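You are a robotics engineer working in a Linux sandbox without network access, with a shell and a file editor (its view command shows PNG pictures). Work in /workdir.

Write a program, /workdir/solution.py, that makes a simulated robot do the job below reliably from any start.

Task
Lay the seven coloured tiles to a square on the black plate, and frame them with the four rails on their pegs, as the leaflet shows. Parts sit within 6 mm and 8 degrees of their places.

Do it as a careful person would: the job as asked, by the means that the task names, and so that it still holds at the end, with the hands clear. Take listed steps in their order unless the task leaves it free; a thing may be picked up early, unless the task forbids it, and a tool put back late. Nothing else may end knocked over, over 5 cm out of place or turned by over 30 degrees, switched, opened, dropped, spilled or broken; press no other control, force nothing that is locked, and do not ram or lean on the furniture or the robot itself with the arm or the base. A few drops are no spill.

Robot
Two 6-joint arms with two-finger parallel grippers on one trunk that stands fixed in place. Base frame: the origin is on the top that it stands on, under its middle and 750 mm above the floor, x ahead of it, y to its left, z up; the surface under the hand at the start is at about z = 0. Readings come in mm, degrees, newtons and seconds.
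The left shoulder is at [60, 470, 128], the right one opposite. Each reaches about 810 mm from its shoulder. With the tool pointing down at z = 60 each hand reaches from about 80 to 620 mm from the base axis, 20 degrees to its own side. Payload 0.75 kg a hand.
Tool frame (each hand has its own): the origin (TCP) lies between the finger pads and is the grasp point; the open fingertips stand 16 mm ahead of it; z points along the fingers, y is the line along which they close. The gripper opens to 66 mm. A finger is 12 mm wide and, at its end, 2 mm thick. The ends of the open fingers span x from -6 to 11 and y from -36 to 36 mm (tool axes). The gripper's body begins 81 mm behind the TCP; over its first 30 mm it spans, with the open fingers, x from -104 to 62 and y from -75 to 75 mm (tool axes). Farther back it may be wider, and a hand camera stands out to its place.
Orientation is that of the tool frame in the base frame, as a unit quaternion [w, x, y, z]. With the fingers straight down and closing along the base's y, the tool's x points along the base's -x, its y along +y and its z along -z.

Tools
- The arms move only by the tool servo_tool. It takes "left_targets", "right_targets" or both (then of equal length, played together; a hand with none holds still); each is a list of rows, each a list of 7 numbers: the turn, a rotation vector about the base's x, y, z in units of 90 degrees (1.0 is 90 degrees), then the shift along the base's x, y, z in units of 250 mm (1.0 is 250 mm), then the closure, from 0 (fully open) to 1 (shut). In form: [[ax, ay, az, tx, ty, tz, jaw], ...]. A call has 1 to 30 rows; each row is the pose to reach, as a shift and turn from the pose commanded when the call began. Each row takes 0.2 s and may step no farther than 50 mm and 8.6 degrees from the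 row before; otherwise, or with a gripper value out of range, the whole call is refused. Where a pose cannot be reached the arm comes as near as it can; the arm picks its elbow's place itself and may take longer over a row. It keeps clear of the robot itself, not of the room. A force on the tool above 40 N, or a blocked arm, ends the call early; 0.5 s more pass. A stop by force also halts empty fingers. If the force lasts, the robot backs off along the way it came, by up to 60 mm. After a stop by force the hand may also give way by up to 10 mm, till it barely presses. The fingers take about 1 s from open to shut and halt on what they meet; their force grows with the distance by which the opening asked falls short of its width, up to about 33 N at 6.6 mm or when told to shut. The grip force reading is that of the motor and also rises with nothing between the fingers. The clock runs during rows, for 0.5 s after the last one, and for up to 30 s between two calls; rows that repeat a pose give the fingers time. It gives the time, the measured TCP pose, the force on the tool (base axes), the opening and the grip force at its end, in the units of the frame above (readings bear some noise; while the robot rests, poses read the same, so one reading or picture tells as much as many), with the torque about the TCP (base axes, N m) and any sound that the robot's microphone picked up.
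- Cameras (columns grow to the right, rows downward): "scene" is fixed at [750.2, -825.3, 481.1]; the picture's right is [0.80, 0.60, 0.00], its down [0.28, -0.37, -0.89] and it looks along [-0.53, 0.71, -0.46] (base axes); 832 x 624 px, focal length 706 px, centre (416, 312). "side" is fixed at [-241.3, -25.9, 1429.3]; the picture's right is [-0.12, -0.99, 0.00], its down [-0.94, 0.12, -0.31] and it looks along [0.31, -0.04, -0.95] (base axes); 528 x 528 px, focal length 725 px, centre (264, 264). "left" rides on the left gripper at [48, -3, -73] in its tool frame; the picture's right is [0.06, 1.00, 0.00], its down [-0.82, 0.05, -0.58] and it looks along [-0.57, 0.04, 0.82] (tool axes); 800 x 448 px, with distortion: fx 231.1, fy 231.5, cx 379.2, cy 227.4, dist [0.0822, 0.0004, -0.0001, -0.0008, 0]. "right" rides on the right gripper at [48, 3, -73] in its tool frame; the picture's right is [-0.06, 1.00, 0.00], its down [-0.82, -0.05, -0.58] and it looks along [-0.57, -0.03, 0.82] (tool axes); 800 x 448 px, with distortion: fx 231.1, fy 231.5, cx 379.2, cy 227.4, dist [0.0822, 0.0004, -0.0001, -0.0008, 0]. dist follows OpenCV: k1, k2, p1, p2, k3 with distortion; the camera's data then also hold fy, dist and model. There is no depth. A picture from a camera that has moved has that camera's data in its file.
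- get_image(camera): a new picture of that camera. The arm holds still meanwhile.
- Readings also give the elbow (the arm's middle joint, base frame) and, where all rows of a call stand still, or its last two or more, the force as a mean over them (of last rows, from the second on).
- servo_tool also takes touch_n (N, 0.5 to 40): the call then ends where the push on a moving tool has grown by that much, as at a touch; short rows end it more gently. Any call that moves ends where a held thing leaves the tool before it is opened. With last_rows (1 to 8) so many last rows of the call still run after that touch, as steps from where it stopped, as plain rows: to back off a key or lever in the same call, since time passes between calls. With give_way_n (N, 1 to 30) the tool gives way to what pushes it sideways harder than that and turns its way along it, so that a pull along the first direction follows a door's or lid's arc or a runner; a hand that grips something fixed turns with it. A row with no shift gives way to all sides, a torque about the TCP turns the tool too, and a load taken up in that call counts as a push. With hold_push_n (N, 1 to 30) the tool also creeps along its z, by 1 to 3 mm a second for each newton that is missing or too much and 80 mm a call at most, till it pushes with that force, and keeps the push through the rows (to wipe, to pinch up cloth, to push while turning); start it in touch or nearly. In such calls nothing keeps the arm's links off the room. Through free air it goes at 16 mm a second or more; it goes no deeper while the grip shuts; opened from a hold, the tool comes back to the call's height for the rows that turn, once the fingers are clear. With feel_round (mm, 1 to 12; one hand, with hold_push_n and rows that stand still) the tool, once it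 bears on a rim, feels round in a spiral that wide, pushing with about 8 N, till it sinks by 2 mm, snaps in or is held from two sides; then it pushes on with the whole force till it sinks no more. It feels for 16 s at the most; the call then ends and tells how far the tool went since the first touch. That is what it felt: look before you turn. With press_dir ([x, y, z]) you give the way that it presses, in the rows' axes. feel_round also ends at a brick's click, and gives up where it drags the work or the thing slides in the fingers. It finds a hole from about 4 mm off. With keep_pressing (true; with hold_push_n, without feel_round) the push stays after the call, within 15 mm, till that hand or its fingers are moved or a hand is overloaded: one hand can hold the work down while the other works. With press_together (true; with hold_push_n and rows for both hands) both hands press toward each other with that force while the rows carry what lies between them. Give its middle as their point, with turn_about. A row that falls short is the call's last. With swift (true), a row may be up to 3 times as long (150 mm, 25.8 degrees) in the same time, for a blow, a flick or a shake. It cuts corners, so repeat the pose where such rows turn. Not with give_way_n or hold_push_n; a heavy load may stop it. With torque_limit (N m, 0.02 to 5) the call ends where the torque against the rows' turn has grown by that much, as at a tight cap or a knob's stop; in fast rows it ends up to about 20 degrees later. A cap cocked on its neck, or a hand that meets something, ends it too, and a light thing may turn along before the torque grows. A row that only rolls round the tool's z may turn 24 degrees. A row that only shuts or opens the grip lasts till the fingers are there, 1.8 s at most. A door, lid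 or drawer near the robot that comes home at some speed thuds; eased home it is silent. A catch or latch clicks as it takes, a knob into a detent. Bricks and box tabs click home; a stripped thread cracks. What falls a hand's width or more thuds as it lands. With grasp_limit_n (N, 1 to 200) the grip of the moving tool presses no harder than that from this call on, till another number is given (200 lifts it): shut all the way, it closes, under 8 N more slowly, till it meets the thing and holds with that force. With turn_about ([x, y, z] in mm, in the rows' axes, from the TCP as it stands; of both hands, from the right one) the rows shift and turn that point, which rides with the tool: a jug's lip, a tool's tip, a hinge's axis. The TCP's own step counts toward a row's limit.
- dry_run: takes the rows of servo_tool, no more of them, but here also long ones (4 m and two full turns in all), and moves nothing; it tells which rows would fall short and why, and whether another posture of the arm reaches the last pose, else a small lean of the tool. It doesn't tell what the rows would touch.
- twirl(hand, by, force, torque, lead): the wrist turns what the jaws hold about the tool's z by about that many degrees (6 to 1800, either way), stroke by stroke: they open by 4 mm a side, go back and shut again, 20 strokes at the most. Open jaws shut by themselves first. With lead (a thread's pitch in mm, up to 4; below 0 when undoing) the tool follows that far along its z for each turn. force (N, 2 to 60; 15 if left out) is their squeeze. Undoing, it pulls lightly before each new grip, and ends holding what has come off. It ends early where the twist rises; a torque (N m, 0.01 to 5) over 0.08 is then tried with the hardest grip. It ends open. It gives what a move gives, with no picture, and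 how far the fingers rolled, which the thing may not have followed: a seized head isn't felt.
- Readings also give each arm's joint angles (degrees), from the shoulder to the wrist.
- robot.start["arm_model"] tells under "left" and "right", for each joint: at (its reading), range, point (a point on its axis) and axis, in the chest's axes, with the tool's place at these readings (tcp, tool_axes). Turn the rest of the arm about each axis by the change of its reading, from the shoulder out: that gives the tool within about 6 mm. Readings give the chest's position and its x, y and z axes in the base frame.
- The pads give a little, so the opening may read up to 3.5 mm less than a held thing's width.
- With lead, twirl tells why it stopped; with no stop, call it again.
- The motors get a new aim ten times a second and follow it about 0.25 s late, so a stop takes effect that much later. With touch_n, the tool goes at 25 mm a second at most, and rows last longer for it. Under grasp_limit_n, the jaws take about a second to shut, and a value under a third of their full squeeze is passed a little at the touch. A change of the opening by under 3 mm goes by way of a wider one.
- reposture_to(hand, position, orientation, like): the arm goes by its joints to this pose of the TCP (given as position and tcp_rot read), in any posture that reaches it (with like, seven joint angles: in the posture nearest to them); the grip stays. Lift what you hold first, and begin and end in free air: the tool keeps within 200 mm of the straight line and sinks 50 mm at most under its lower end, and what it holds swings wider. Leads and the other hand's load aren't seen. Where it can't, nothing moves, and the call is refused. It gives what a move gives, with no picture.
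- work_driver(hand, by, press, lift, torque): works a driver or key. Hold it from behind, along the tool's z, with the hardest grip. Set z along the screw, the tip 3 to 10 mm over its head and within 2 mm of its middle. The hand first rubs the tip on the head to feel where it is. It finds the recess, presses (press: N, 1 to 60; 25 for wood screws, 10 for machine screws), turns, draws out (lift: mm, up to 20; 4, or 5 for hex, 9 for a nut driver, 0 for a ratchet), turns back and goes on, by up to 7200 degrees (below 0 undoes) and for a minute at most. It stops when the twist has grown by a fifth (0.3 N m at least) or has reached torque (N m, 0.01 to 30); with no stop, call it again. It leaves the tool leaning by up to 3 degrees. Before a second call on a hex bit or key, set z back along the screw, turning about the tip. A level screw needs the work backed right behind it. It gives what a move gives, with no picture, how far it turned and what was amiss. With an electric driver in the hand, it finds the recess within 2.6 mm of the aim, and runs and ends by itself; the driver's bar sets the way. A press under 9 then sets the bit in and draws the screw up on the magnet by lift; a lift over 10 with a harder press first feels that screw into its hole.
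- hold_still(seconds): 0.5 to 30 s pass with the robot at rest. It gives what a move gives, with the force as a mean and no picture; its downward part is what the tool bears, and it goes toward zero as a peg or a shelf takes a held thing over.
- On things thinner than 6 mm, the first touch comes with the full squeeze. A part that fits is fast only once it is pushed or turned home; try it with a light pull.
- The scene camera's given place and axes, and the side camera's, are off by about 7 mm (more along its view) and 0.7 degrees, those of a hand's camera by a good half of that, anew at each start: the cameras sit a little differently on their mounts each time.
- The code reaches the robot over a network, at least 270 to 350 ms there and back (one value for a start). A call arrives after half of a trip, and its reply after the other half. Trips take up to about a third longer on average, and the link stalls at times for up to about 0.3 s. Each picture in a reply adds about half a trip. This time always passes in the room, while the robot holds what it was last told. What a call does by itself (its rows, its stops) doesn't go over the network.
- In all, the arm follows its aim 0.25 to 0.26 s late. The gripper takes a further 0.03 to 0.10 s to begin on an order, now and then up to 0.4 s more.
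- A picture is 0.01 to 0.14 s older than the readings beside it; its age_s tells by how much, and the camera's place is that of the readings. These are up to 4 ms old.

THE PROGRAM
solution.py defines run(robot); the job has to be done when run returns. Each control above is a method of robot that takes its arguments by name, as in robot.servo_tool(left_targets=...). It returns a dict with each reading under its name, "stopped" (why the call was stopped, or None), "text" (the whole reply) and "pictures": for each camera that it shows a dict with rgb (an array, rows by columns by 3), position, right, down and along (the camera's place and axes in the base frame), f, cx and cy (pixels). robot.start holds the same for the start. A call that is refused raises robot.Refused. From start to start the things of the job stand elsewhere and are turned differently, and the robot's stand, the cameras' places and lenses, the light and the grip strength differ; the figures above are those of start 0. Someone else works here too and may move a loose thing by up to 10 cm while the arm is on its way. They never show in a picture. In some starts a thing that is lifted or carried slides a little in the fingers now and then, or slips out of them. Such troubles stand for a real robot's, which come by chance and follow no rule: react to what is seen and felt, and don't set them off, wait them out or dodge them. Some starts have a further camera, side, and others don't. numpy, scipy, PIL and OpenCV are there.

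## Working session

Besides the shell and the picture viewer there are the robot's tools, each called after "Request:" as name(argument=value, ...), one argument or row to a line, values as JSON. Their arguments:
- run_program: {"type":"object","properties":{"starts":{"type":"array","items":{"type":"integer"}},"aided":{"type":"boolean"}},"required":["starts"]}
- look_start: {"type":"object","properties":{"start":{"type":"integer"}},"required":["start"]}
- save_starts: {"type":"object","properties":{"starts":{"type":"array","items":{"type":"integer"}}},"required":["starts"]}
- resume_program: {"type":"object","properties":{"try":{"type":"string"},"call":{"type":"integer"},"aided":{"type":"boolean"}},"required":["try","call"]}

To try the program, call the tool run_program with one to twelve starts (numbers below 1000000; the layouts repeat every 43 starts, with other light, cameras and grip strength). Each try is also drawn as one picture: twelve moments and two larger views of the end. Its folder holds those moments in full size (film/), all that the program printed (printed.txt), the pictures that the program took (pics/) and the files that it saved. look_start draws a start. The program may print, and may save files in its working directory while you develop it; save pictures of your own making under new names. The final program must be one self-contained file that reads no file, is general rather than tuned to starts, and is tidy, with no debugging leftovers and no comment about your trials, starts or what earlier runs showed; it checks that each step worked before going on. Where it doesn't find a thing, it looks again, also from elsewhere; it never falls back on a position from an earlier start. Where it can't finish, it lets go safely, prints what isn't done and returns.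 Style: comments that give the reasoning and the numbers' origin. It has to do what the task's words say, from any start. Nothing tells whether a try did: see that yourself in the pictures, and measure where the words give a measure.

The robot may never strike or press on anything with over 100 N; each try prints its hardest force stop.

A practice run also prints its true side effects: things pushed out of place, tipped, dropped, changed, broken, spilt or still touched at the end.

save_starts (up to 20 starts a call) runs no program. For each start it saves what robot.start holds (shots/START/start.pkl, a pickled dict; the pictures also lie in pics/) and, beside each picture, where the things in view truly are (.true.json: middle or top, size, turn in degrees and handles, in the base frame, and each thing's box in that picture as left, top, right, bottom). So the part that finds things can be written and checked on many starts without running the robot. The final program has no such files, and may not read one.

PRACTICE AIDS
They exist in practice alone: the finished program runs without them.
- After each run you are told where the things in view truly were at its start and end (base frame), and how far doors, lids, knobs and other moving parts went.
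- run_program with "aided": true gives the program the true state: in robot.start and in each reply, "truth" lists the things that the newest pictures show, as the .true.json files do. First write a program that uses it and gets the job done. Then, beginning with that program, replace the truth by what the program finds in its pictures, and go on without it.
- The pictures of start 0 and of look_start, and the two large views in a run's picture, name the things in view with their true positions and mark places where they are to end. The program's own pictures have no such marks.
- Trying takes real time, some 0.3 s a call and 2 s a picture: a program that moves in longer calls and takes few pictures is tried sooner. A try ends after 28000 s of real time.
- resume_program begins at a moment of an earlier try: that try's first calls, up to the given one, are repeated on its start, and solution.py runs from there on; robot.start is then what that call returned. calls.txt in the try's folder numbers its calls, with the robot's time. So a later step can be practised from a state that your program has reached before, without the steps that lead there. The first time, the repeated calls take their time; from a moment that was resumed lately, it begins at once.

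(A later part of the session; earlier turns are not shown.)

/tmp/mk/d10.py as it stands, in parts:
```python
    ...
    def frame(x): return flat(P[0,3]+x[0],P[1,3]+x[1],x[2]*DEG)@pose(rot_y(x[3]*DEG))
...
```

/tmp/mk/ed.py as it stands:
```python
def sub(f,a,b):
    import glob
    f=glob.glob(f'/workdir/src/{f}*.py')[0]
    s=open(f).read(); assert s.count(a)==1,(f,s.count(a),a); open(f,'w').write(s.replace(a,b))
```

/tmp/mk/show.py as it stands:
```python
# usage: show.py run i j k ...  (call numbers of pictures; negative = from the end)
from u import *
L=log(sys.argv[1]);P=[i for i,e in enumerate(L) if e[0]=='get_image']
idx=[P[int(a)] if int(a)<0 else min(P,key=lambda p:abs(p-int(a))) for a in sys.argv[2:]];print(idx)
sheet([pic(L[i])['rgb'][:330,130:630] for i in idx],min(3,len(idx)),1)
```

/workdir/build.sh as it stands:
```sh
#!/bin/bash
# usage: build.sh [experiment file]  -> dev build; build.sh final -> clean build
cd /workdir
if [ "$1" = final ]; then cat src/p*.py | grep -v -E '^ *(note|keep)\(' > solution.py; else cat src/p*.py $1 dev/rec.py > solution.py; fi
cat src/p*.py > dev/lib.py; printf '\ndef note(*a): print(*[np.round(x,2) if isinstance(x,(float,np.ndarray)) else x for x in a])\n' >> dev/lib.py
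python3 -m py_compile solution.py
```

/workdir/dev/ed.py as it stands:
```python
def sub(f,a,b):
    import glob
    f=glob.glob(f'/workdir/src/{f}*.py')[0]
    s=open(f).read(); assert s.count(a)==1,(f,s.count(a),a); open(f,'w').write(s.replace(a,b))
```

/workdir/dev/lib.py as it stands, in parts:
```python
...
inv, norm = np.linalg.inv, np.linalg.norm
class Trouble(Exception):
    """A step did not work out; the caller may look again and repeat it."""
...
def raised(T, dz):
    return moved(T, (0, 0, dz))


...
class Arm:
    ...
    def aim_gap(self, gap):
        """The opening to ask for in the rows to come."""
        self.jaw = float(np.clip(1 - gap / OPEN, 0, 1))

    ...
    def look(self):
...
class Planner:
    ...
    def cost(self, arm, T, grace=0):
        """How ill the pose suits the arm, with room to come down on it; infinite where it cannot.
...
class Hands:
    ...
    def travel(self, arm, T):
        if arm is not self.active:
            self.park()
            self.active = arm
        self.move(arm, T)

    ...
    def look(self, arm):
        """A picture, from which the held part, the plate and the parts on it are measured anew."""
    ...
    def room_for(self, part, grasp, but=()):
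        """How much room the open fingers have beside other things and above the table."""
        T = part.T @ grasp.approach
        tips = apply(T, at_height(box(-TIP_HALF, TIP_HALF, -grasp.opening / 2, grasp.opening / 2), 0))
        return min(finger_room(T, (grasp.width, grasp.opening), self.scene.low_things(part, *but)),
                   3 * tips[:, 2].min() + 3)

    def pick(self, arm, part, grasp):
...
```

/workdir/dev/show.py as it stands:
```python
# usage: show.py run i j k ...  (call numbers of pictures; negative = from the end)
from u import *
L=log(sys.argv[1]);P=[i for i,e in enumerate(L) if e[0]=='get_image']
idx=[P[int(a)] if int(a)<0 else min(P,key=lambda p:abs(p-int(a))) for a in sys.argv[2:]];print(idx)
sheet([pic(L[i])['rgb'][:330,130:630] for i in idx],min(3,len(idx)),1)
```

```bash
cd /workdir; sed -n 1415,1560p runs/040_start174/notes.txt | grep -v -E "  laid|  plate|inspected" | cut -c1-190; cat src/pa_fetch.py
```

```text
[659]   measure rail [408.11  37.9   14.42] 90.12 tilt 0.03 0.99 0.17 [1.   1.02]
[659]   measure green [335.56  58.97  14.49] 0.07 tilt 0.03 0.99 0.22 [0.99 1.02]
[659]   measure purple [292.89  68.85  14.55] 0.19 tilt 0.05 0.98 0.19 [0.98 1.01]
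[659]   measure red [288.71  11.62  14.9 ] 179.98 tilt 0.07 0.92 0.21 [0.92 0.95]
[659]   measure orange [315.09  26.87  14.41] 0.04 tilt 0.0 0.98 0.23 [0.98 1.01]
[659]   measure yellow [366.93  80.27  14.29] 0.12 tilt 0.04 0.89 0.29 [0.89 0.92 0.33 0.33 0.89]
[659]   measure blue [336.03 -15.46  14.77] -0.03 tilt 0.02 0.95 0.19 [0.95 0.98]
[659]   measure pink [377.78  27.45  14.71] 0.32 tilt 0.02 0.93 0.19 [0.93 0.96]
[659] KEPT
[659] overhang [0.33, 0.61, -1.98, -1.82]
[659] KEPT
[659] fetch rail right 3.38 1.5
[660] move left [270. 440. 210.] -45.0 1 miss [-4.21  0.71  1.13] None
[662] move right [ 511.44 -284.77   62.36] -110.65 1 miss [-0.48  1.08 -3.1 ] None
[663]   measure rail [ 507.32 -286.41    5.14] 68.95 tilt 36.73 0.95 0.51 [0.33 0.1  0.81 0.5  0.34 0.38]
[665]   measure rail [ 507.33 -286.5     6.8 ] 69.33 tilt 36.75 0.82 0.2 [0.45 0.76 0.34 0.67 0.43 0.14 0.66 0.46]
[666]   rehearse [-0.28  1.19  0.79]
[667]   rehearse [0.99 0.45 3.28]
[668]   rehearse [-1.01 -0.3  -1.14]
[669]   land [-0.52 -0.75 -1.92] force [ 6.2  1.6 -1.5]
[671]   closed 10.7 18.0
[672] TROUBLE the fingers did not close on a rail 
[676] move right [ 497.69 -295.29  130.  ] 30.0 2 miss [1.66 1.6  4.17] None
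[678] move right [ 518.18 -300.78  130.  ] 120.0 2 miss [-1.95 -0.89  0.54] None
[679]   measure rail [ 502.36 -283.84   10.37] 68.76 tilt 89.91 0.82 0.41 [0.39 0.23 0.38 0.39 0.44 0.72]
[679] spot rail 0.67 11 False 0.28 [ 507.95 -286.02   10.38] 89.91
[680] move right [282.44  -1.75 105.  ] 30.0 1 miss [-2.78  0.32 -0.08] None
[682] move right [364.4  -23.71 105.  ] 120.0 1 miss [ 1.98 -1.18 -1.62] None
[683]   measure rail [325.89 102.99  14.59] 177.99 tilt 0.02 0.61 0.43 [0.59 0.64 0.08 0.6 ]
[683]   measure rail [344.46 -45.05  14.13] 0.4 tilt 0.14 0.97 0.13 [0.97 1.  ]
[683]   measure rail [408.49  38.03  14.33] 90.16 tilt 0.04 0.9 0.37 [0.81 0.93]
[683]   measure green [336.31  59.25  13.83] 0.62 tilt 0.05 0.97 0.33 [0.97 1.  ]
[683]   measure purple [293.31  68.69  14.66] 0.35 tilt 0.04 0.95 0.3 [0.95 0.98]
[683]   measure red [289.22  11.25  14.7 ] -179.59 tilt 0.06 0.81 0.26 [0.81 0.84 0.25 0.25 0.81]
[683]   measure orange [315.79  26.97  14.11] 0.26 tilt 0.03 0.98 0.29 [0.98 1.01]
[683]   measure yellow [367.15  80.41  14.42] 0.37 tilt 0.04 0.94 0.47 [0.94 0.97]
[683]   measure blue [336.68 -15.66  14.4 ] 0.25 tilt 0.03 0.96 0.25 [0.96 0.99]
[683]   measure pink [378.09  27.46  14.74] 0.53 tilt 0.07 0.86 0.28 [0.86 0.89 0.29 0.29 0.86]
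[683] overhang [0.17, 0.71, -1.9, -1.9]
[683] KEPT
[684] move right [ 520.94 -293.52   85.  ] 150.0 2 miss [ 0.92 -2.33  2.03] None
[687] move right [ 494.96 -278.52   85.  ] -30.0 2 miss [ 1.97  0.49 -0.8 ] None
[688]   measure rail [ 507.6  -286.36   -0.36] 68.58 tilt 0.02 0.54 0.44 [0.53 0.44 0.3  0.37 0.38 0.16 0.18 0.54]
[688]   measure rail [ 503.22 -284.47    9.8 ] 68.85 tilt 89.67 0.92 1.24 [0.57 0.86 0.38 0.47 0.47 0.4  0.4  0.4 ]
[688] relocate rail right 0.53 0.0 to [193.98 -42.7    6.89] 120.0
[689] move right [ 508.83 -286.65   67.77] -111.15 2 miss [-1.6   3.43  0.07] None
[690]   measure rail [ 513.97 -288.42   10.56] 68.46 tilt 89.67 0.98 2.96 [0.43 0.92 0.36 0.06 0.26 0.64 0.64 0.9 ]
[692]   measure rail [ 514.15 -288.51   10.15] 68.92 tilt 89.69 0.98 1.92 [0.38 0.92 0.38 0.23 0.24 0.64 0.64 0.89]
[693]   rehearse [-0.55 -0.21  0.45]
[694]   land [-0.18  0.71  0.57] force [ 1.9  1.3 -0.8]
[696]   closed 10.7 12.0
[698]   held rail [-1.   -0.9   0.05  0.01 -0.    0.01] 0.93 0.97 gap 10.7
[699] move right [190.71 -43.44  57.33] -60.0 2 miss [-2.42 -2.52 -2.53] None
[700]   held rail [-1.11 -0.21  0.05 -0.01  0.04 -0.17] 1.0 1.0 gap 10.7
[702]   set down [-0.7   0.83  1.63]
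[703]   release 5.0 tips [-144.81  -69.47   14.74]
[704]   released 21.8 tips [-144.93  -69.29   14.96]
[705] fetch rail left 0.0 0.0
[706] move right [ 270. -440.  210.] 45.0 1 miss [-0.95  1.51  3.24] None
[707] move left [189.32 -43.71  62.  ] -60.03 1 miss [ 1.49  0.71 -2.33] None
[708]   measure rail [189.07 -54.36   0.14] 119.59 tilt 0.03 0.54 0.65 [ 0.38  0.2   0.14 -0.05 -0.05  0.54]
[710]   measure rail [179.37 -54.53   9.39] 119.58 tilt 89.99 0.97 1.04 [0.49 0.27 0.02 0.05 0.66 0.87]
[711] TROUBLE the left hand was stopped on its way down: stopped in row 16 (left hand): the force on the tool passed its limit at 40 N (the readings are from after the stop); the commanded p
[714] move left [319.88  28.24 105.  ] 0.0 1 miss [-0.47 -0.11 -3.11] None
[717] move left [349.88  28.24 105.  ] 180.0 1 miss [-2.37  0.34 -0.27] None
[718]   measure rail [325.84 101.67  14.25] -179.88 tilt 0.01 0.78 0.27 [0.8  0.81 0.29 0.8 ]
[718]   measure rail [344.47 -45.88  14.43] 0.37 tilt 0.01 0.95 0.23 [0.95 0.98]
[718]   measure rail [408.75  37.6   14.43] 90.07 tilt 0.01 0.96 0.2 [0.97 0.99]
[718]   measure green [336.56  61.19  14.62] -0.28 tilt 0.04 0.96 0.24 [0.66 0.99]
[718]   measure purple [292.15  69.58  14.73] 1.18 tilt 0.09 0.96 0.2 [0.96 0.99]
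[718]   measure red [291.1   12.78  15.02] -179.15 tilt 0.05 0.79 0.25 [0.74 0.76 0.19 0.21 0.79]
[718]   measure orange [317.34  27.43  14.66] 0.07 tilt 0.01 0.96 0.24 [0.96 0.99]
[718]   measure yellow [364.35  78.6   14.68] 0.32 tilt 0.02 0.62 0.41 [ 0.32  0.65  0.26 -0.05  0.32]
[718]   measure blue [337.36 -16.07  14.59] 0.18 tilt 0.03 0.95 0.19 [0.95 0.98]
[718]   measure pink [378.85  29.59  14.76] 0.18 tilt 0.03 0.96 0.19 [0.96 0.99]


# ------------------------------------------------------------ fetching parts

def tightness(room):
    """The cost of leaving the fingers only so much room; they land within a millimetre or so."""
    return 24 * ramp(room, 2.5, -3.5) ** 2


class Fetcher(Eyes):
    """Getting a part into a hand that can lay it, by way of a free place if need be."""

    def ways_to_take(self, part, but=()):
        """(cost, arm, grasp) for taking the part where it lies, if the things in but were gone."""
        ways = []
        for grasp in part.grasps:
            costs = cheapest((self.planner.cost(arm, part.T @ grasp.approach), arm) for arm in self.arms)
            if costs:
                fingers = at_height(box(-12, 10, -1, 1) * (1, grasp.opening / 2 + 10), 0)
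                risk = 20 * self.scene.strange(apply(part.T @ grasp.approach, fingers))
                risk += tightness(self.room_for(part, grasp, but))
                ways += [(cost + grasp.cost + risk, arm, grasp) for cost, arm in costs]
        return cheapest(ways)

    def direct_ways(self, part, ways, goal):
        """(cost, arm, grasp, end) for those ways that also reach the goal; goal and end are in the plate frame."""
        return cheapest((cost + self.laying_cost(arm, grasp, self.scene.plate.T @ end), arm, grasp, end)
                        for cost, arm, grasp in ways if grasp.clumsiness < np.inf for end in part.alike(goal))

    def laying_cost(self, arm, grasp, T):
        return grasp.clumsiness + self.planner.cost(arm, T @ grasp.hand)

    def takers(self, part, goal):
        """(cost, arm, grasp) of the ways that suit each arm best for laying the part, wherever it comes from."""
        return [way for arm in self.arms
                for way in cheapest((grasp.cost + self.laying_cost(arm, grasp, self.scene.plate.T @ end), arm, grasp)
                                    for grasp in part.grasps if grasp.cost + grasp.clumsiness < 6
                                    for end in part.alike(goal))[:4]]

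    def effort(self, part, but=()):
        return min((way[0] for way in self.ways_to_take(part, but)), default=np.inf)

    def in_the_way(self, part):
        """A loose part that has to go first: it lies on this one, on the plate, or where the fingers must go."""
        scene = self.scene
        loose = [other for other in scene.loose() if other is not part]
        for other in loose:
            if other in scene.lying_on(part):
                return self.in_the_way(other) or other
        effort = self.effort(part)
        for other in loose:
            if not scene.lying_on(other):
                if other.middle[2] > PLATE_TOP and gap_between(other.footprint, scene.plate.footprint) < -12:
                    return other
                if effort > 4 and gap_between(other.footprint, part.footprint) < 20 \
                        and self.effort(other) + 2 < effort > self.effort(part, [other]) + 4:
                    return other
        return None

    def find_all(self):
        """Find the missing parts: near where they were, also on edge or under another part, else anywhere."""
        scene = self.scene
        for part in scene.missing():
            for point, height in ((part.last, 130), (None, 85)):
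                point = part.hint if point is None else point
                if part.T is None and point is not None:
                    self.look_round(point, height)
        for part in scene.missing():
            if part.T is None and part.last is not None:
                shots = self.look_round(part.last, 110, 4)
                on_edge = scene.spot_on_edge(part, shots) if part.T is None and not part.is_rail else None
                covering = [other for other in scene.loose() if outside(part.last, other.footprint) < 12]
                if on_edge is not None:
                    self.knock_over(on_edge)
                    self.look_round(on_edge[:3, 3], 110)
                elif part.T is None and covering:
                    self.relocate(max(covering, key=lambda other: other.middle[2]), 9)
                    self.look_round(part.last, 110)
        if scene.missing():
            self.search_all_over()
        if scene.missing():
            raise Trouble(f"{scene.missing()[0]} is nowhere to be seen")

    def clear_laid(self):
        """Take away what has fallen onto the laid parts or close beside them."""
        scene = self.scene
        for _ in range(8):
            near = [part for part in scene.loose() if part.middle[2] > PLATE_TOP
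                    and any(other.laid and gap_between(part.footprint, other.footprint) < 15 for other in scene.parts)]
            if not near:
                break
            self.relocate(max(near, key=lambda part: part.middle[2] - self.effort(part) / 5), 9)
            self.inspect()

    def fetch(self, part, goal):
        """Take the part so that it can be laid at the goal. Returns the arm, and which like pose suits it."""
        if tilt_of(part.T) > 2 * DEG or self.effort(part) > 4 or self.scene.lying_on(part):
            self.examine(part.middle, 85)
        for detours in range(7):
            limit = 7 + 2 * detours         # a grasp that costs more is only the last choice
            other = self.in_the_way(part)
            if other:
                self.relocate(other, limit)
                continue
            if part.flipped:
                self.turn_over(part)
                continue
            ways = [way for way in self.ways_to_take(part) if way[0] < limit]
            detour = min([way[0] for way in self.takers(part, goal)] + [20]) + 4 + 3 * detours
            for cost, arm, grasp, end in self.direct_ways(part, ways, goal)[:12]:
                if cost < ways[0][0] + detour and self.allowed(arm, part.T @ grasp.approach) \
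                        and self.allowed(arm, self.scene.plate.T @ end @ grasp.hand):
                    note("fetch", part.name, arm.name, float(cost), float(grasp.cost))
                    self.pick(arm, part, grasp)
                    return arm, end
            self.relocate(part, limit)
        raise Trouble(f"no hand can bring {part} to its place")

    def relocate(self, part, limit):
        """Move the part to a free place, from which one of the hands can bring it home."""
        cost, arm, grasp = next((way for way in self.ways_to_take(part)[:40]
                                 if self.allowed(way[1], part.T @ way[2].approach)), (np.inf, None, None))
        if cost > limit and self.draw_out(part, cost + 2):
            return
        if arm is None:
            raise Trouble(f"no hand can take {part}")
        T = self.free_place(arm, part, grasp.hand)
        note("relocate", part.name, arm.name, float(cost), float(grasp.cost), "to", T[:3, 3], yaw_of(T) / DEG)
        self.pick(arm, part, grasp)
        self.set_down(arm, T)

    def rakes(self, part, heading):
        """(cost, fork, gap) for setting the fingertips down behind the part; fork counts from under its middle."""
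        forward, left, _ = rot_z(heading).T
        last = min(apply(part.T, at_height(part.outline, 0)) - part.middle, key=forward.dot)
        # Parted fingers steady the part. Shut ones fit into a narrow gap, but have to meet a side or a corner squarely.
        square = min(part.normals @ part.T[:3, :3].T @ forward) < -np.cos(20 * DEG) or abs(last @ left) < 1
        kinds = [(FORK, 0), (FORK, 180)] + [(0.0, 90), (0.0, 270)] * int(square)
        for (gap, turned), pitch in product(kinds, (0, 12, -12, 25, -25, 38, -38)):
            height = max(apply(part.T, part.corners)[:, 2].min(), 0) + 0.8 + TIP_HALF * abs(np.sin(pitch * DEG))
            over = hand_pose((0, 0, height), heading + turned * DEG, pitch * DEG)
            shifts = -np.outer(np.arange(200), forward)
            room = finger_room(moved(over, part.middle * (1, 1, 0)), (gap, gap), [part], shifts[:, :2])
            yield abs(pitch) / 25 + 2 * (gap == 0), moved(over, shifts[np.argmax(room > RAKE_PLAY)]), gap

    def prospect(self, part, T):
        """How hard the part would be to take if it lay within some 5 mm of T; failing all, how near a foot it is."""
        best = 20 + 10 * ramp(min(norm(T[:2, 3] - arm.shoulder[:2]) for arm in self.arms), 200, 120)
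        others = self.scene.low_things(part)
        for grasp, arm in product(sorted(part.grasps, key=lambda grasp: grasp.cost), self.arms):
            hand = T @ grasp.hand
            if grasp.cost < min(best, 0.1 + tilt_of(hand) / (8 * DEG)):       # the plain ones at each slant will do
                cost = grasp.cost + self.planner.cost(arm, hand, -5)
                if cost < best:
                    cost += tightness(finger_room(hand, (grasp.width, grasp.opening), others) - 2)
                best = cost if cost < best and self.allowed(arm, hand) else best
        return best

    def draw_out(self, part, limit):
        """Rake a part that the fingers cannot get round toward where they can, if that costs less than the limit."""
        cost, others, centre = self.planner.cost, self.scene.low_things(part), part.middle * (1, 1, 0)
        inward, ways = part.middle - apply(part.T, at_height(part.outline, 0)), []
        for heading in np.r_[np.arange(0, 360, 15) * DEG, np.arctan2(inward[:, 1], inward[:, 0])]:
            rakes = list(self.rakes(part, heading))
            for length in (12, 22, 32, 45, 70, 100):
                shift = length * rot_z(heading)[:, 0]
                if not self.scene.can_slide(part, shift):
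                    continue
                ends, steps = (centre, centre + shift), np.outer(np.linspace(0, 1, 9), shift[:2])
                # Before shut fingers a part soon swings aside, so those strokes are short.
                clear = cheapest((bother + max(cost(arm, moved(fork, place)) for place in ends), arm, fork, gap)
                                 for (bother, fork, gap), arm in product(rakes, self.arms) if (gap or length < 50)
                                 and finger_room(moved(fork, centre), (gap, gap), others, steps).min() > 2)
                if clear and clear[0][0] < limit:
                    then = self.prospect(part, moved(part.T, shift)) + abs(length - 35) / 70
                    ways += [(effort + then, arm, fork, gap, shift) for effort, arm, fork, gap in clear[:4]]
        for effort, arm, fork, gap, shift in cheapest(ways)[:40]:
            if effort < limit and self.allowed(arm, moved(fork, centre)):
                note("rake", part.name, arm.name, float(effort), tilt_of(fork) / DEG, fork[:3, 3], gap, shift)
                self.rake(arm, part, fork, gap, shift)
                self.find_all()
                return True
        return False

    def turn_over(self, part):
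        """Take a tile that lies on its face at a slant of 25 degrees, swing it up by 100, and let it topple."""
        scene = self.scene
        arm, grasp = next(((arm, grasp) for cost, arm, grasp in self.ways_to_take(part) if cost < 8
                           and grasp.hand[2, 0] > 0.4 and self.allowed(arm, part.T @ grasp.approach)), (None, None))
        if arm is None:
            return self.relocate(part, 9)
        room = scene.room(scene.low_things(part)).clip(0, 100)      # it may bounce by 50 mm
        places = cheapest((abs(norm(T[:2, 3] - arm.shoulder[:2]) - 400) / 5 - room[scene.grid.index(T[:3, 3])], T)
                          for yaw in np.arange(0, 360, 30) * DEG for T in scene.free_places(part, yaw)[::3])
        for _, T in places:
            # The tile is 96 mm long and falls toward the hand, whose body stays 30 mm above what is known to be low.
            above, drop = (T @ hand_pose((0, 40, z), np.pi / 2, pitch * DEG) for z, pitch in ((130, 0), (65, 75)))
            way, body = arm.line(above, drop, 15), apply(drop, HAND_HULL)
            if self.planner.cost(arm, above) < 2 and scene.strange(body[body[:, 2] < 100]) < 0.03 \
                    and all(arm.reaches(X) and self.planner.clearance(arm, X) > 30 for X in way) \
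                    and arm.would_reach([above], way[1::2]):
                note("turn over", arm.name, drop[:3, 3], yaw_of(above @ DOWN) / DEG, arm.joints_for(drop) / DEG)
                self.pick(arm, part, grasp)
                self.travel(arm, above)
                arm.go(drop, step=15)
                arm.set_gap(OPEN)
                self.held = self.grasp = None
                part.lose(T[:3, 3])
                arm.go(above, step=15)
                return self.find_all()
        raise Trouble(f"there is no room to turn {part} over")

    def free_place(self, arm, part, hand):
        """Where this arm best leaves the part; hand is the hand's pose in the part's frame."""
        cost, home = self.planner.cost, self.scene.plate.T @ part.home
        takers = self.takers(part, part.home)

        def stretch(arm, T):
            return 4 * ramp(abs(norm(T[:2, 3] - arm.shoulder[:2]) - 380), 90, 220)

        def remoteness(T):
            return 4 * ramp(norm(T[:2, 3]), 170, 100) + norm(T[:2, 3] - home[:2, 3]) / 200

        def onward(T):
            return min([20] + [last + cost(taker, T @ grasp.hand) for last, taker, grasp in takers])

        places = [T for yaw in np.arange(0, 360, 30) * DEG for T in self.scene.free_places(part, yaw)]
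        places.sort(key=lambda T: remoteness(T) + stretch(arm, T)
                    + min((last + stretch(taker, T) for last, taker, _ in takers), default=0))
        # A rail that was taken on its side is leaned past its tipping point (34 degrees), and then falls flat.
        rolls = (50 * DEG, -50 * DEG) if tilt_of(hand) > 60 * DEG else (0,)
        rated = cheapest((remoteness(T) + onward(T) + cost(arm, rest @ hand), rest) for T in places[:400]
                         for rest in (part.resting(T, T[2, 3], roll) for roll in rolls))
        for _, T in rated[:20]:
            if self.allowed(arm, T @ hand):
                return T
        raise Trouble(f"there is no free place for {part}")
```

```bash
cd /workdir; sed -n 1560,1680p runs/040_start174/notes.txt | grep -v -E "  laid|  plate|inspected|measure (pink|blue|yellow|orange|red|purple|green)" | cut -c1-190; python3 dev/show.py 040_start174 700 708 710 ; cat src/p7_reach.py
```

```text
[718] overhang [0.84, 0.71, -0.35, -0.46]
[718] KEPT
[719] move left [199.58 -51.57  85.  ] 180.0 1 miss [-0.49 -1.18  1.45] None
[721] move left [184.58 -36.57  85.  ] -90.0 1 miss [ 1.94 -0.58  0.55] None
[722]   measure rail [178.75 -52.17   9.9 ] 120.06 tilt 89.76 0.89 2.75 [0.54 0.83 0.27 0.31 0.18 0.66 0.66 0.38]
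[722]   measure rail [178.61 -52.08  10.7 ] 118.96 tilt 89.61 0.8 1.37 [0.43 0.74 0.33 0.19 0.09 0.66 0.48 0.65]
[722] relocate rail left 0.0 0.0 to [193.98 102.7    6.89] -120.0
[723] move left [184.   -49.29  67.93] -60.76 1 miss [ 0.79  2.78 -1.8 ] None
[724]   measure rail [178.3  -52.74  11.96] 120.15 tilt 89.73 1.0 3.01 [0.45 0.94]
[726]   measure rail [177.82 -51.74  12.22] 119.23 tilt 89.76 0.93 2.07 [0.37 0.87 0.18 0.11 0.07 0.59 0.57 0.81]
[727]   rehearse [0.56 1.43 2.24]
[728]   rehearse [-0.53 -1.19 -1.97]
[729]   rehearse [ 0.33 -0.22 -0.46]
[730]   land [0.75 0.67 0.26] force [-1.3  6.5 -2.5]
[732]   closed 10.7 12.0
[734]   held rail [-0.42 -0.66  0.07  0.02 -0.05 -0.2 ] 1.0 1.0 gap 10.7
[735] move left [191.88 103.44  58.51] 60.12 1 miss [ 0.36 -1.01  1.43] None
[736]   held rail [-1.08 -1.49  0.03  0.02 -0.02 -0.2 ] 1.0 1.0 gap 10.7
[738]   set down [0.19 1.12 1.52]
[739]   release 5.0 tips [-142.28   76.53   15.65]
[740]   released 21.8 tips [-142.41   76.72   16.  ]
[741] fetch rail left 0.0 0.0
[743] move left [190.08 106.23  62.  ] -120.22 1 miss [-1.03  0.08  0.47] None
[744]   measure rail [196.32 102.06   0.8 ] -120.53 tilt 0.12 0.94 0.18 [0.94]
[746]   measure rail [195.79 101.65   0.55] -120.45 tilt 0.05 0.89 0.2 [0.89 0.66 0.13 0.12 0.14 0.87]
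[747]   rehearse [ 0.85  1.16 -0.41]
[748]   rehearse [ 0.34 -0.   -0.46]
[749]   land [ 0.56  0.01 -0.01] force [-1.3  3.1  0. ]
[751]   closed 16.8 18.0
[753]   held rail [ 0.24  0.06  0.38 -0.01  0.29  0.15] 0.87 0.89 gap 16.8
[754] move left [261.43  18.61  65.62] -89.88 1 miss [-0.8   0.42 -2.9 ] None
[755]   held rail [-1.01 -0.03  1.3  -0.03  0.18  0.09] 0.85 0.96 gap 16.8
[756] move left [327.35  40.78 170.  ] -60.0 1 miss [ 2.4  -0.83  1.39] None
[757]   held rail [-0.95  0.05  0.89 -0.02 -0.17  0.05] 0.89 0.91 gap 16.8
[758] move left [261.57  19.35  65.7 ] -89.87 1 miss [-1.48 -0.09 -0.04] None
[759]   held rail [-1.    0.04  0.95 -0.03 -0.19  0.1 ] 0.96 0.98 gap 16.8
[761]   held rail [-1.07  0.04  0.89 -0.04 -0.31  0.12] 0.91 0.91 gap 16.8
[762]   rehearse [ 1.03  0.09 -0.65]
[763]   rehearse [-0.81 -0.63 -0.05]
[764]   entry [0. 0.] [-0.69 -0.62  0.88] [ 2.9 -6.6  0.7]
[765]   seat 3.0 [-0.66 -0.87  9.17] [ 0.  -4.  14.8]
[767]   held rail [-0.91  0.06  1.27 -0.03 -0.17  0.21] 0.96 0.92 gap 16.8
[768]   rehearse [-0.41 -0.93  0.66]
[769]   rehearse [ 0.18  0.22 -0.47]
[770]   entry [0. 0.] [-0.11 -0.89  2.94] [ 1.2 -5.2  3.7]
[772]   held rail [-0.57 -0.01  1.84 -0.03 -1.43  0.14] 0.92 0.94 gap 16.8
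[773]   rehearse [ 0.62  0.43 -0.35]
[774]   entry [0. 0.] [-0.64 -1.2   3.64] [-1.6  2.7  1.8]
[776]   held rail [-0.41 -0.02  1.96 -0.02 -2.85  0.13] 0.94 0.98 gap 16.8
[700, 708, 710]


# ------------------------------------------------------- room for the hand

TRAVEL_HEIGHT = 62.0        # of the fingertips: over every part and switch, yet a short fall for a part that slips
POLE = Body(ring(36, 8), 1500, np.eye(4))


def cheapest(ways):
    """The ways that are possible at all, in the order of their cost, which each has in first place."""
    return sorted((way for way in ways if way[0] < np.inf), key=lambda way: way[0])


def rim_points(x0, x1, half, z):
    corners = box(x0, x1, -half, half)
    k = np.arange(0, 1, 0.1)[:, None, None]
    return at_height((corners + k * (np.roll(corners, -1, axis=0) - corners)).reshape(-1, 2), z)


# The open fingers, and the gripper's body as the task gives it, in the hand frame.
HAND_HULL = np.vstack([rim_points(-5, 5, 35, 0), rim_points(-25, 15, 58, -50), rim_points(-104, 62, 75, -97),
                       rim_points(-104, 62, 75, -127), rim_points(-115, 62, 75, -170), rim_points(-45, 45, 45, -230)])
# What of it comes nearest to the arm's own foot, and how far from the shoulder's axis dry_run wants that kept.
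NEAR_FOOT = ((rim_points(-45, 45, 75, -110), 84), (rim_points(-7, 7, 46, -58), 131))


def finger_room(T, gaps, bodies, shifts=np.zeros(2), sides=(-1, 1)):
    """Least distance of the fingers from low things, while the opening is anywhere between the two gaps."""
    room = np.full(shifts.shape[:-1], 20.0)
    for side in sides:
        def section(h):
            outline = box(-TIP_HALF - 0.36 * h, TIP_HALF + 0.2 * h, gaps[0] / 2, gaps[1] / 2 + finger_thickness(h))
            return apply(T, at_height(outline * (1, side), -h))
        tip = section(0)
        for body in bodies:
            depth = body.top - tip[:, 2].min()
            if depth > -3 and norm(body.T[:2, 3] - T[:2, 3]) < 220:
                beside = gap_between(hull(np.vstack([tip, section(max(depth, 0))])), body.footprint, shifts)
                # Passing over a thing is as good as passing beside it, with a smaller margin.
                room = np.minimum(room, np.maximum(beside, -3 * depth if depth < 0 else -np.inf))
    return room


def finger_thickness(height):
    return 1.6 + 0.45 * height


class Grasp:
    """A way to hold a part, with the hand's pose in the part's frame once the fingers have closed.

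    Before that it stands at approach, and each finger has play to spare. cost rates it for taking the
    part, clumsiness for laying it; where that is infinite, it only gets a part out of an awkward spot.
    """

    def __init__(self, hand, approach, width, play, cost, clumsiness=np.inf):
        self.hand, self.approach, self.width, self.cost, self.clumsiness = hand, approach, width, cost, clumsiness
        self.opening = min(OPEN, width + 2 * play)

    def aligned(self, grip):
        """The nearest pose in the hand that flat pads allow: slid along them, or turned between them."""
        return twist(twist_of(grip @ self.hand) * (1, 0, 1, 0, 1, 0)) @ inv(self.hand)

    def doubt(self, slide, swing):
        """Covariance of the held part's pose, in its own axes, if it may have slid and swung so far."""
        R, p = self.hand[:3, :3], self.hand[:3, 3]
        change = np.block([[R, np.cross(p, R.T).T], [np.zeros((3, 3)), R]])
        return change @ np.diag([slide, 0.5, slide, 0.5 * DEG, swing * DEG, 0.6 * DEG]) ** 2 @ change.T


def grasps_of(part):
    """Across the longest side and through the centre of area: a triangle's tip meets the other pad."""
    lengths = norm(np.roll(part.outline, -1, axis=0) - part.outline, axis=1)
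    across = normals(part.outline)[lengths > lengths.max() - 1][:max(1, part.folds // 2)]
    slides = {"rail": (0, 20, -20, 40, -40), "green": (0, 9, -9), "red": (0, 7, -7)}.get(part.name, (0,))
    grasps = []
    for n, slide, pitch in product(np.vstack([across, -across]), slides, (0, 12, -12, 25, -25)):
        extent = part.corners[:, :2] @ n
        along, width = np.array([n[1], -n[0]]), np.ptp(extent)
        if part.is_rail:
            # The tips stay above the tiles beside it. Off its middle or at a slant, a rail is hard to aim.
            place, height, clumsiness = slide, 7.0, (slide / 20) ** 2 + 1.5 * (pitch / 12) ** 2
        elif pitch:
            # Only the lower corner of a slanted fingertip gets beside a tile: that goes low and to the middle.
            place, height, clumsiness = slide + 0.12 * pitch, 0.6, np.inf
        else:
            place, height, clumsiness = slide, 1.8, 0.0
        middle = n * (extent.max() + extent.min()) / 2 + place * along
        hand = hand_pose((*middle, height + TIP_HALF * abs(np.sin(pitch * DEG))),
                         np.arctan2(along[1], along[0]), pitch * DEG)
        cost = abs(slide) / 20 + abs(pitch) / 8
        grasps += [Grasp(hand, hand, width, play, cost + extra, clumsiness) for play, extra in ((5.5, 0), (2.2, 1.5))]
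        for sign in (1, -1):
            # Off-centre, one finger first draws the part toward the other; askew, they turn it.
            shift = min(15, (OPEN - width) / 2 - 4)
            if shift > 5:
                grasps.append(Grasp(hand, hand @ flat(0, sign * shift), width, shift + 4, cost + 2))
            if part.is_rail:
                grasps.append(Grasp(hand, part.rolled(np.eye(4), sign * 20 * DEG) @ hand, width, 8, cost + 1))
                upright = part.rolled(np.eye(4), sign * np.pi / 2) @ raised(hand, 2)
                grasps.append(Grasp(upright, upright, RAIL_HEIGHT, 6, cost))
            elif width < 60:
                askew = pose(rot_z(sign * 11 * DEG) @ hand[:3, :3], hand[:3, 3])
                grasps.append(Grasp(hand, askew, width, 6.5, cost + 3))
        if not part.is_rail:
            grasps.append(Grasp(raised(hand, 1.2), raised(hand, 1.2), width, 4, cost + 2))
    return grasps


class Planner:
    """Chooses poses and paths that the arms reach without meeting the leaflet, the trunk or themselves."""

    def __init__(self, scene):
        self.scene = scene

    def clearance(self, arm, T, load=np.zeros((0, 3))):
        """Distance of the hand, its load and the forearm from the leaflet and the trunk."""
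        wrist = apply(T, (0, 0, -WRIST_TO_TCP - TCP_TO_TIP))
        forearm = wrist + np.outer((50, 100, 150), unit(arm.shoulder - wrist))
        points = apply(T, np.vstack([HAND_HULL, load]))
        return min(min(body.beyond(points).max(axis=1).min(), body.beyond(forearm).max(axis=1).min() - 45)
                   for body in (POLE, self.scene.leaflet) if body.T is not None)

    def cost(self, arm, T, grace=0):
        """How ill the pose suits the arm, with room to come down on it; infinite where it cannot.

        grace (mm or degrees) lets a chosen pose stand when a closer look has shifted it a little.
        """
        if T[2, 2] > -0.69 or norm(T[:2, 3] - arm.shoulder[:2]) > 690 or not arm.reaches(raised(T, 55 - 10 * grace)):
            return np.inf
        q = arm.joints_for(T)
        spare = np.minimum(q - JOINT_LOW, JOINT_HIGH - q) / DEG
        clearance = self.clearance(arm, T)
        foot = min(norm((apply(T, rim) - arm.shoulder)[:, :2], axis=1).min() - least for rim, least in NEAR_FOOT)
        if min(spare.min() - 4, clearance - 7, foot, apply(T, HAND_HULL[80:])[:, 2].min() - 28) < -grace:
            return np.inf
        return 3 * ramp(spare[2], 30, 5) + ramp(spare[5], 40, 4) + 4 * ramp(clearance, 35, 5) \
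            + 5 * ramp(foot, 28, 0) + 5 * ramp(abs(T[2, 1]), 0.15, 0.7)

    def route(self, arm, A, B, load):
        """Corners of the shortest clear way from A to B, round the leaflet and the trunk."""
        def brought(T, x, y, swing):
            """T at another place: turned as before, or swung along with the arm, which spares the wrist."""
            place = np.array([x, y, T[2, 3]])
            return pose(rot_z(swing * (arm.bearing(place) - arm.bearing(T[:3, 3]))) @ T[:3, :3], place)

        def upright(T):
            return hand_pose(T[:3, 3], yaw_of(T @ DOWN))

        # A leaning hand swings its wrist about as it turns, which may be out of reach.
        ways = [[B], [upright(A), B], [upright(B), B], [upright(A), upright(B), B]]
        for x, swing in product((180, 240, 300, 360), (0, 1)):
            out, back = (brought(T, x, T[1, 3], swing) for T in (A, B))
            ways += [[brought(T, x, (A[1, 3] + B[1, 3]) / 2, swing), B] for T in (A, B)]
            ways += [[out, B], [back, B], [out, back, B]]
        ways.sort(key=lambda way: sum(norm(a[:3, 3] - b[:3, 3]) + 20 for a, b in zip([A] + way, way)))

        def margins(T):
            """From the leaflet and the trunk, from the arm's own foot, and from its full stretch."""
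            return np.array([self.clearance(arm, T, load), norm(T[:2, 3] - arm.shoulder[:2]) - 190,
                             30 + 10 * (arm.joints_for(T)[2] - JOINT_LOW[2]) / DEG])

        # On the way, no margin may get smaller than 30 mm, or than it is at either end.
        wanted = np.min([np.full(3, 30), margins(A), margins(B)], axis=0) - 2
        least = []
        for way in ways:
            least.append(np.min([margins(T) for a, b in zip([A] + way, way) for T in arm.line(a, b, 20)], axis=0))
            if np.all(least[-1] >= wanted):
                return way
        best = np.min(least - wanted, axis=1).argmax()
        note("route", least[best], wanted)
        if np.any(least[best] < np.minimum(wanted, 5) - 2):
            raise Trouble(f"no clear way for the {arm.name} hand")
        return ways[best]
```

View /workdir/v/a.png

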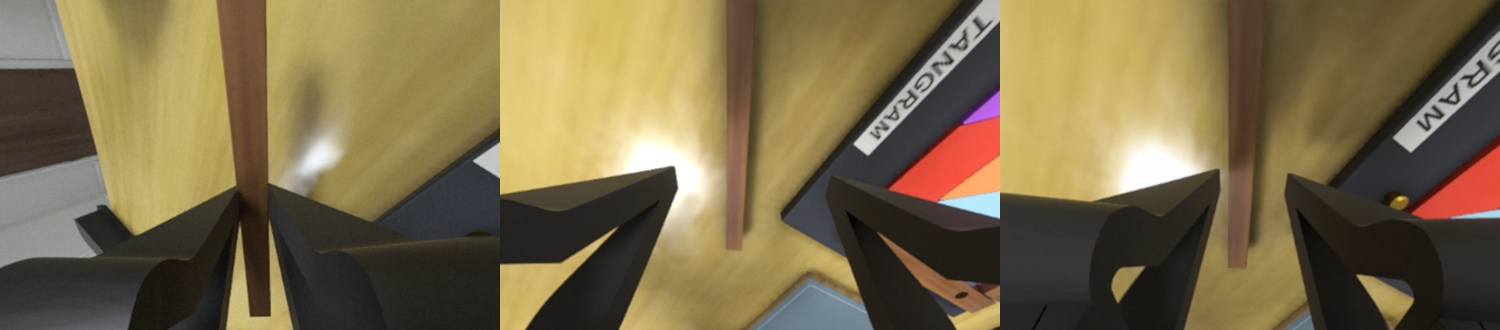

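```bash
cd /workdir; cat > /tmp/e.py <<'E'
import sys; sys.path.insert(0,'dev')
from ed import sub
sub('p8','''    def pick(self, arm, part, grasp):
        self.grasp = grasp
''','''    def pick(self, arm, part, grasp):
        def reconsider(slack):
            """A closer look may show the part shifted, or a rail on another of its sides."""
            if self.planner.cost(arm, part.T @ grasp.approach, 3 + slack) == np.inf \\
                    or self.room_for(part, grasp) < min(room - 1, 0.5) - slack:
                raise Trouble(f"seen from close by, {part} needs another grasp")

        self.grasp = grasp
''')
sub('p8','''        if self.planner.cost(arm, part.T @ grasp.approach, 3) == np.inf \\
                or self.room_for(part, grasp) < min(room - 1, 0.5):
            raise Trouble(f"seen from close by, {part} needs another grasp")
        arm.aim_gap(grasp.opening)''','''        reconsider(0)
        arm.aim_gap(grasp.opening)''')
sub('p8','''+ [self.look(arm)])
        play, lower''','''+ [self.look(arm)])
        reconsider(2.5)
        play, lower''')
sub('p8','''    def set_down(self, arm, T):
        """Leave the held part at a free place."""
        part = self.held
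        self.travel(arm, raised(T @ inv(self.grip), 45))
        self.look(arm)
        hand = T @ inv(self.grip)
''','''    def holding(self, T):
        """The hand's pose that has the held part at T, as it now sits in the fingers."""
        hand = T @ inv(self.grip)
        if self.planner.cost(self.active, hand, 3) == np.inf:
            raise Trouble(f"{self.held} has slid too far in the fingers")
        return hand

    def set_down(self, arm, T):
        """Leave the held part at a free place."""
        part = self.held
        self.travel(arm, raised(self.holding(T), 45))
        self.look(arm)
        hand = self.holding(T)
''')
sub('pb','''        """The hand's pose that has the held part at T of the plate frame, as it now sits in the fingers."""
        hand = self.scene.plate.T @ T @ inv(self.grip)
        if self.planner.cost(self.active, hand, 3) == np.inf:
            raise Trouble(f"{self.held} has slid too far in the fingers")
        return hand
''','''        """The hand's pose that has the held part at T of the plate frame."""
        return self.holding(self.scene.plate.T @ T)
''')
E
python3 /tmp/e.py; ./build.sh dev/x5.py; sed -n 495,660p runs/040_start195/notes.txt | grep -v -E "  laid (pink|blue|rail)|  plate|inspected (pink|blue|rail)|measure (pink|blue|orange|red|purple|green|rail)" | cut -c1-170
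```

```text
[341]   staging 1.2 [-6.25 -1.5 ] room 4.29 2.51 0.38
[341]   staging 3.66 [-0.25 -2.75] room 2.48 2.47 0.32
[341]   staging 6.46 [0. 0.] room 2.62 4.52 0.32
[343]   held yellow [ 0.81  0.58 -0.98  0.02  0.28  0.11] 1.0 1.0 gap 30.0
[343]   staging 1.2 [-6.5 -1.5] room 4.3 2.47 0.39
[343]   staging 3.95 [ 0.   -2.75] room 2.5 2.45 0.34
[343]   staging 6.75 [0. 0.] room 2.8 4.48 0.34
[344] TROUBLE the left hand was stopped on its way down: stopped in row 13 (left hand): the held thing left the tool; the commanded pose is now the measured one 
[346] TROUBLE the yellow tile slipped out of the fingers 
[349] move left [336.48  74.58 130.  ] 0.0 1 miss [ 0.1   1.04 -0.56] None
[352] move left [364.47  82.08 130.  ] -150.0 1 miss [ 0.52  0.15 -1.91] None
[353]   measure yellow [355.53  80.76  15.02] -2.94 tilt 0.02 0.61 0.39 [0.61 0.59 0.59 0.59]
[353] spot yellow 0.79 23 False 0.79 [355.53  80.76  17.52] 0.02
[355] move left [305.7   27.32 105.  ] 0.0 1 miss [-1.21 -2.1   0.46] None
[356]   laid yellow [ 2.87  0.2   0.05 -3.48] 0.71
[358] move left [335.7   27.32 105.  ] 180.0 1 miss [ 1.19  0.78 -1.39] None
[359]   laid yellow [ 2.87  0.2   0.05 -3.48] 0.57
[359]   measure yellow [355.54  82.44  18.3 ] 0.72 tilt 9.05 0.81 0.39 [0.63 0.51 0.75 0.74 0.59]
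[359]   inspected yellow [2.87 1.76 4.3  0.68] 9.05 False
[359] TROUBLE the yellow tile left the proper place 
[363] move left [305.7   27.32 105.  ] 0.0 1 miss [-0.88  1.69  3.38] None
[366] move left [335.7   27.32 105.  ] 180.0 1 miss [ 0.64 -2.08 -1.44] None
[367] relocate yellow left 24.0 0.0 to [327.5 155.    0. ] 180.0
[368] move left [355.4   77.53  74.62] -179.28 1 miss [0.52 3.75 0.86] None
[369]   measure yellow [355.28  81.85  14.32] 0.01 tilt 0.01 0.95 0.32 [0.95 0.89]
[371]   measure yellow [354.86  82.06  13.99] 0.15 tilt 0.0 0.71 0.37 [0.71 0.45 0.71]
[372]   rehearse [-0.79  0.45 -1.34]
[373]   rehearse [ 0.69 -0.15  0.26]
[374]   land [ 1.21 -0.66  6.84] force [ 2.  -1.9  9.8]
[375]   rehearse [ 0.72 -0.79 -2.15]
[376]   rehearse [-0.34  0.29  0.26]
[377]   land [0.88 1.11 6.59] force [-0.8  0.8  5.2]
[378]   rehearse [-0.36  1.11  1.97]
[379]   rehearse [ 0.79 -0.15  1.15]
[380]   land [ 1.67 -0.24  6.95] force [ 0.7 -1.1  9.8]
[381]   rehearse [-0.21 -0.97 -1.45]
[382]   rehearse [0.64 1.13 1.25]
[383]   rehearse [-0.37 -0.08 -0.42]
[384]   land [ 0.12 -0.16  6.76] force [-1.1  1.9  4.7]
[384] TROUBLE the left hand does not come down where it should 
[388] move left [305.7   27.32 105.  ] 0.0 1 miss [-1.22 -1.82 -2.38] None
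[391] move left [335.7   27.32 105.  ] 180.0 1 miss [-1.03  0.19  1.47] None
[392] relocate yellow left 25.5 1.5 to [327.5 167.5   0. ] -60.0
[394] move left [354.88  77.3   70.79] 0.15 1 miss [0.86 1.46 0.89] None
[395]   measure yellow [355.96  82.9   14.12] 0.4 tilt 0.0 0.71 0.36 [0.71 0.55 0.71]
[397]   measure yellow [356.31  82.57  17.86] 0.68 tilt 1.56 0.52 0.74 [0.21 0.26 0.21]
[398]   rehearse [ 2.61 -0.45  0.6 ]
[399]   rehearse [-0.21  0.82 -1.1 ]
[400]   land [-0.52  0.66  2.91] force [-2.2  2.6 -0.8]
[401]   rehearse [ 0.31 -0.41  0.25]
[402]   land [-0.37  0.93  2.7 ] force [ 2.9 -1.7  4.3]
[403]   rehearse [-0.75  0.08  0.49]
[404]   land [0.64 0.64 2.67] force [-1.5  1.5  4.1]
[406]   closed 0.0 30.46
[407] TROUBLE the fingers did not close on the yellow tile 
[410] move left [341.25  82.56 130.  ] 0.0 1 miss [-0.92  0.21  2.18] None
[413] move left [369.24  90.06 130.  ] -150.0 1 miss [ 1.23 -1.64 -2.81] None
[414]   measure yellow [351.51  76.61  15.19] 0.48 tilt 0.04 0.81 0.34 [0.81 0.61 0.8 ]
```

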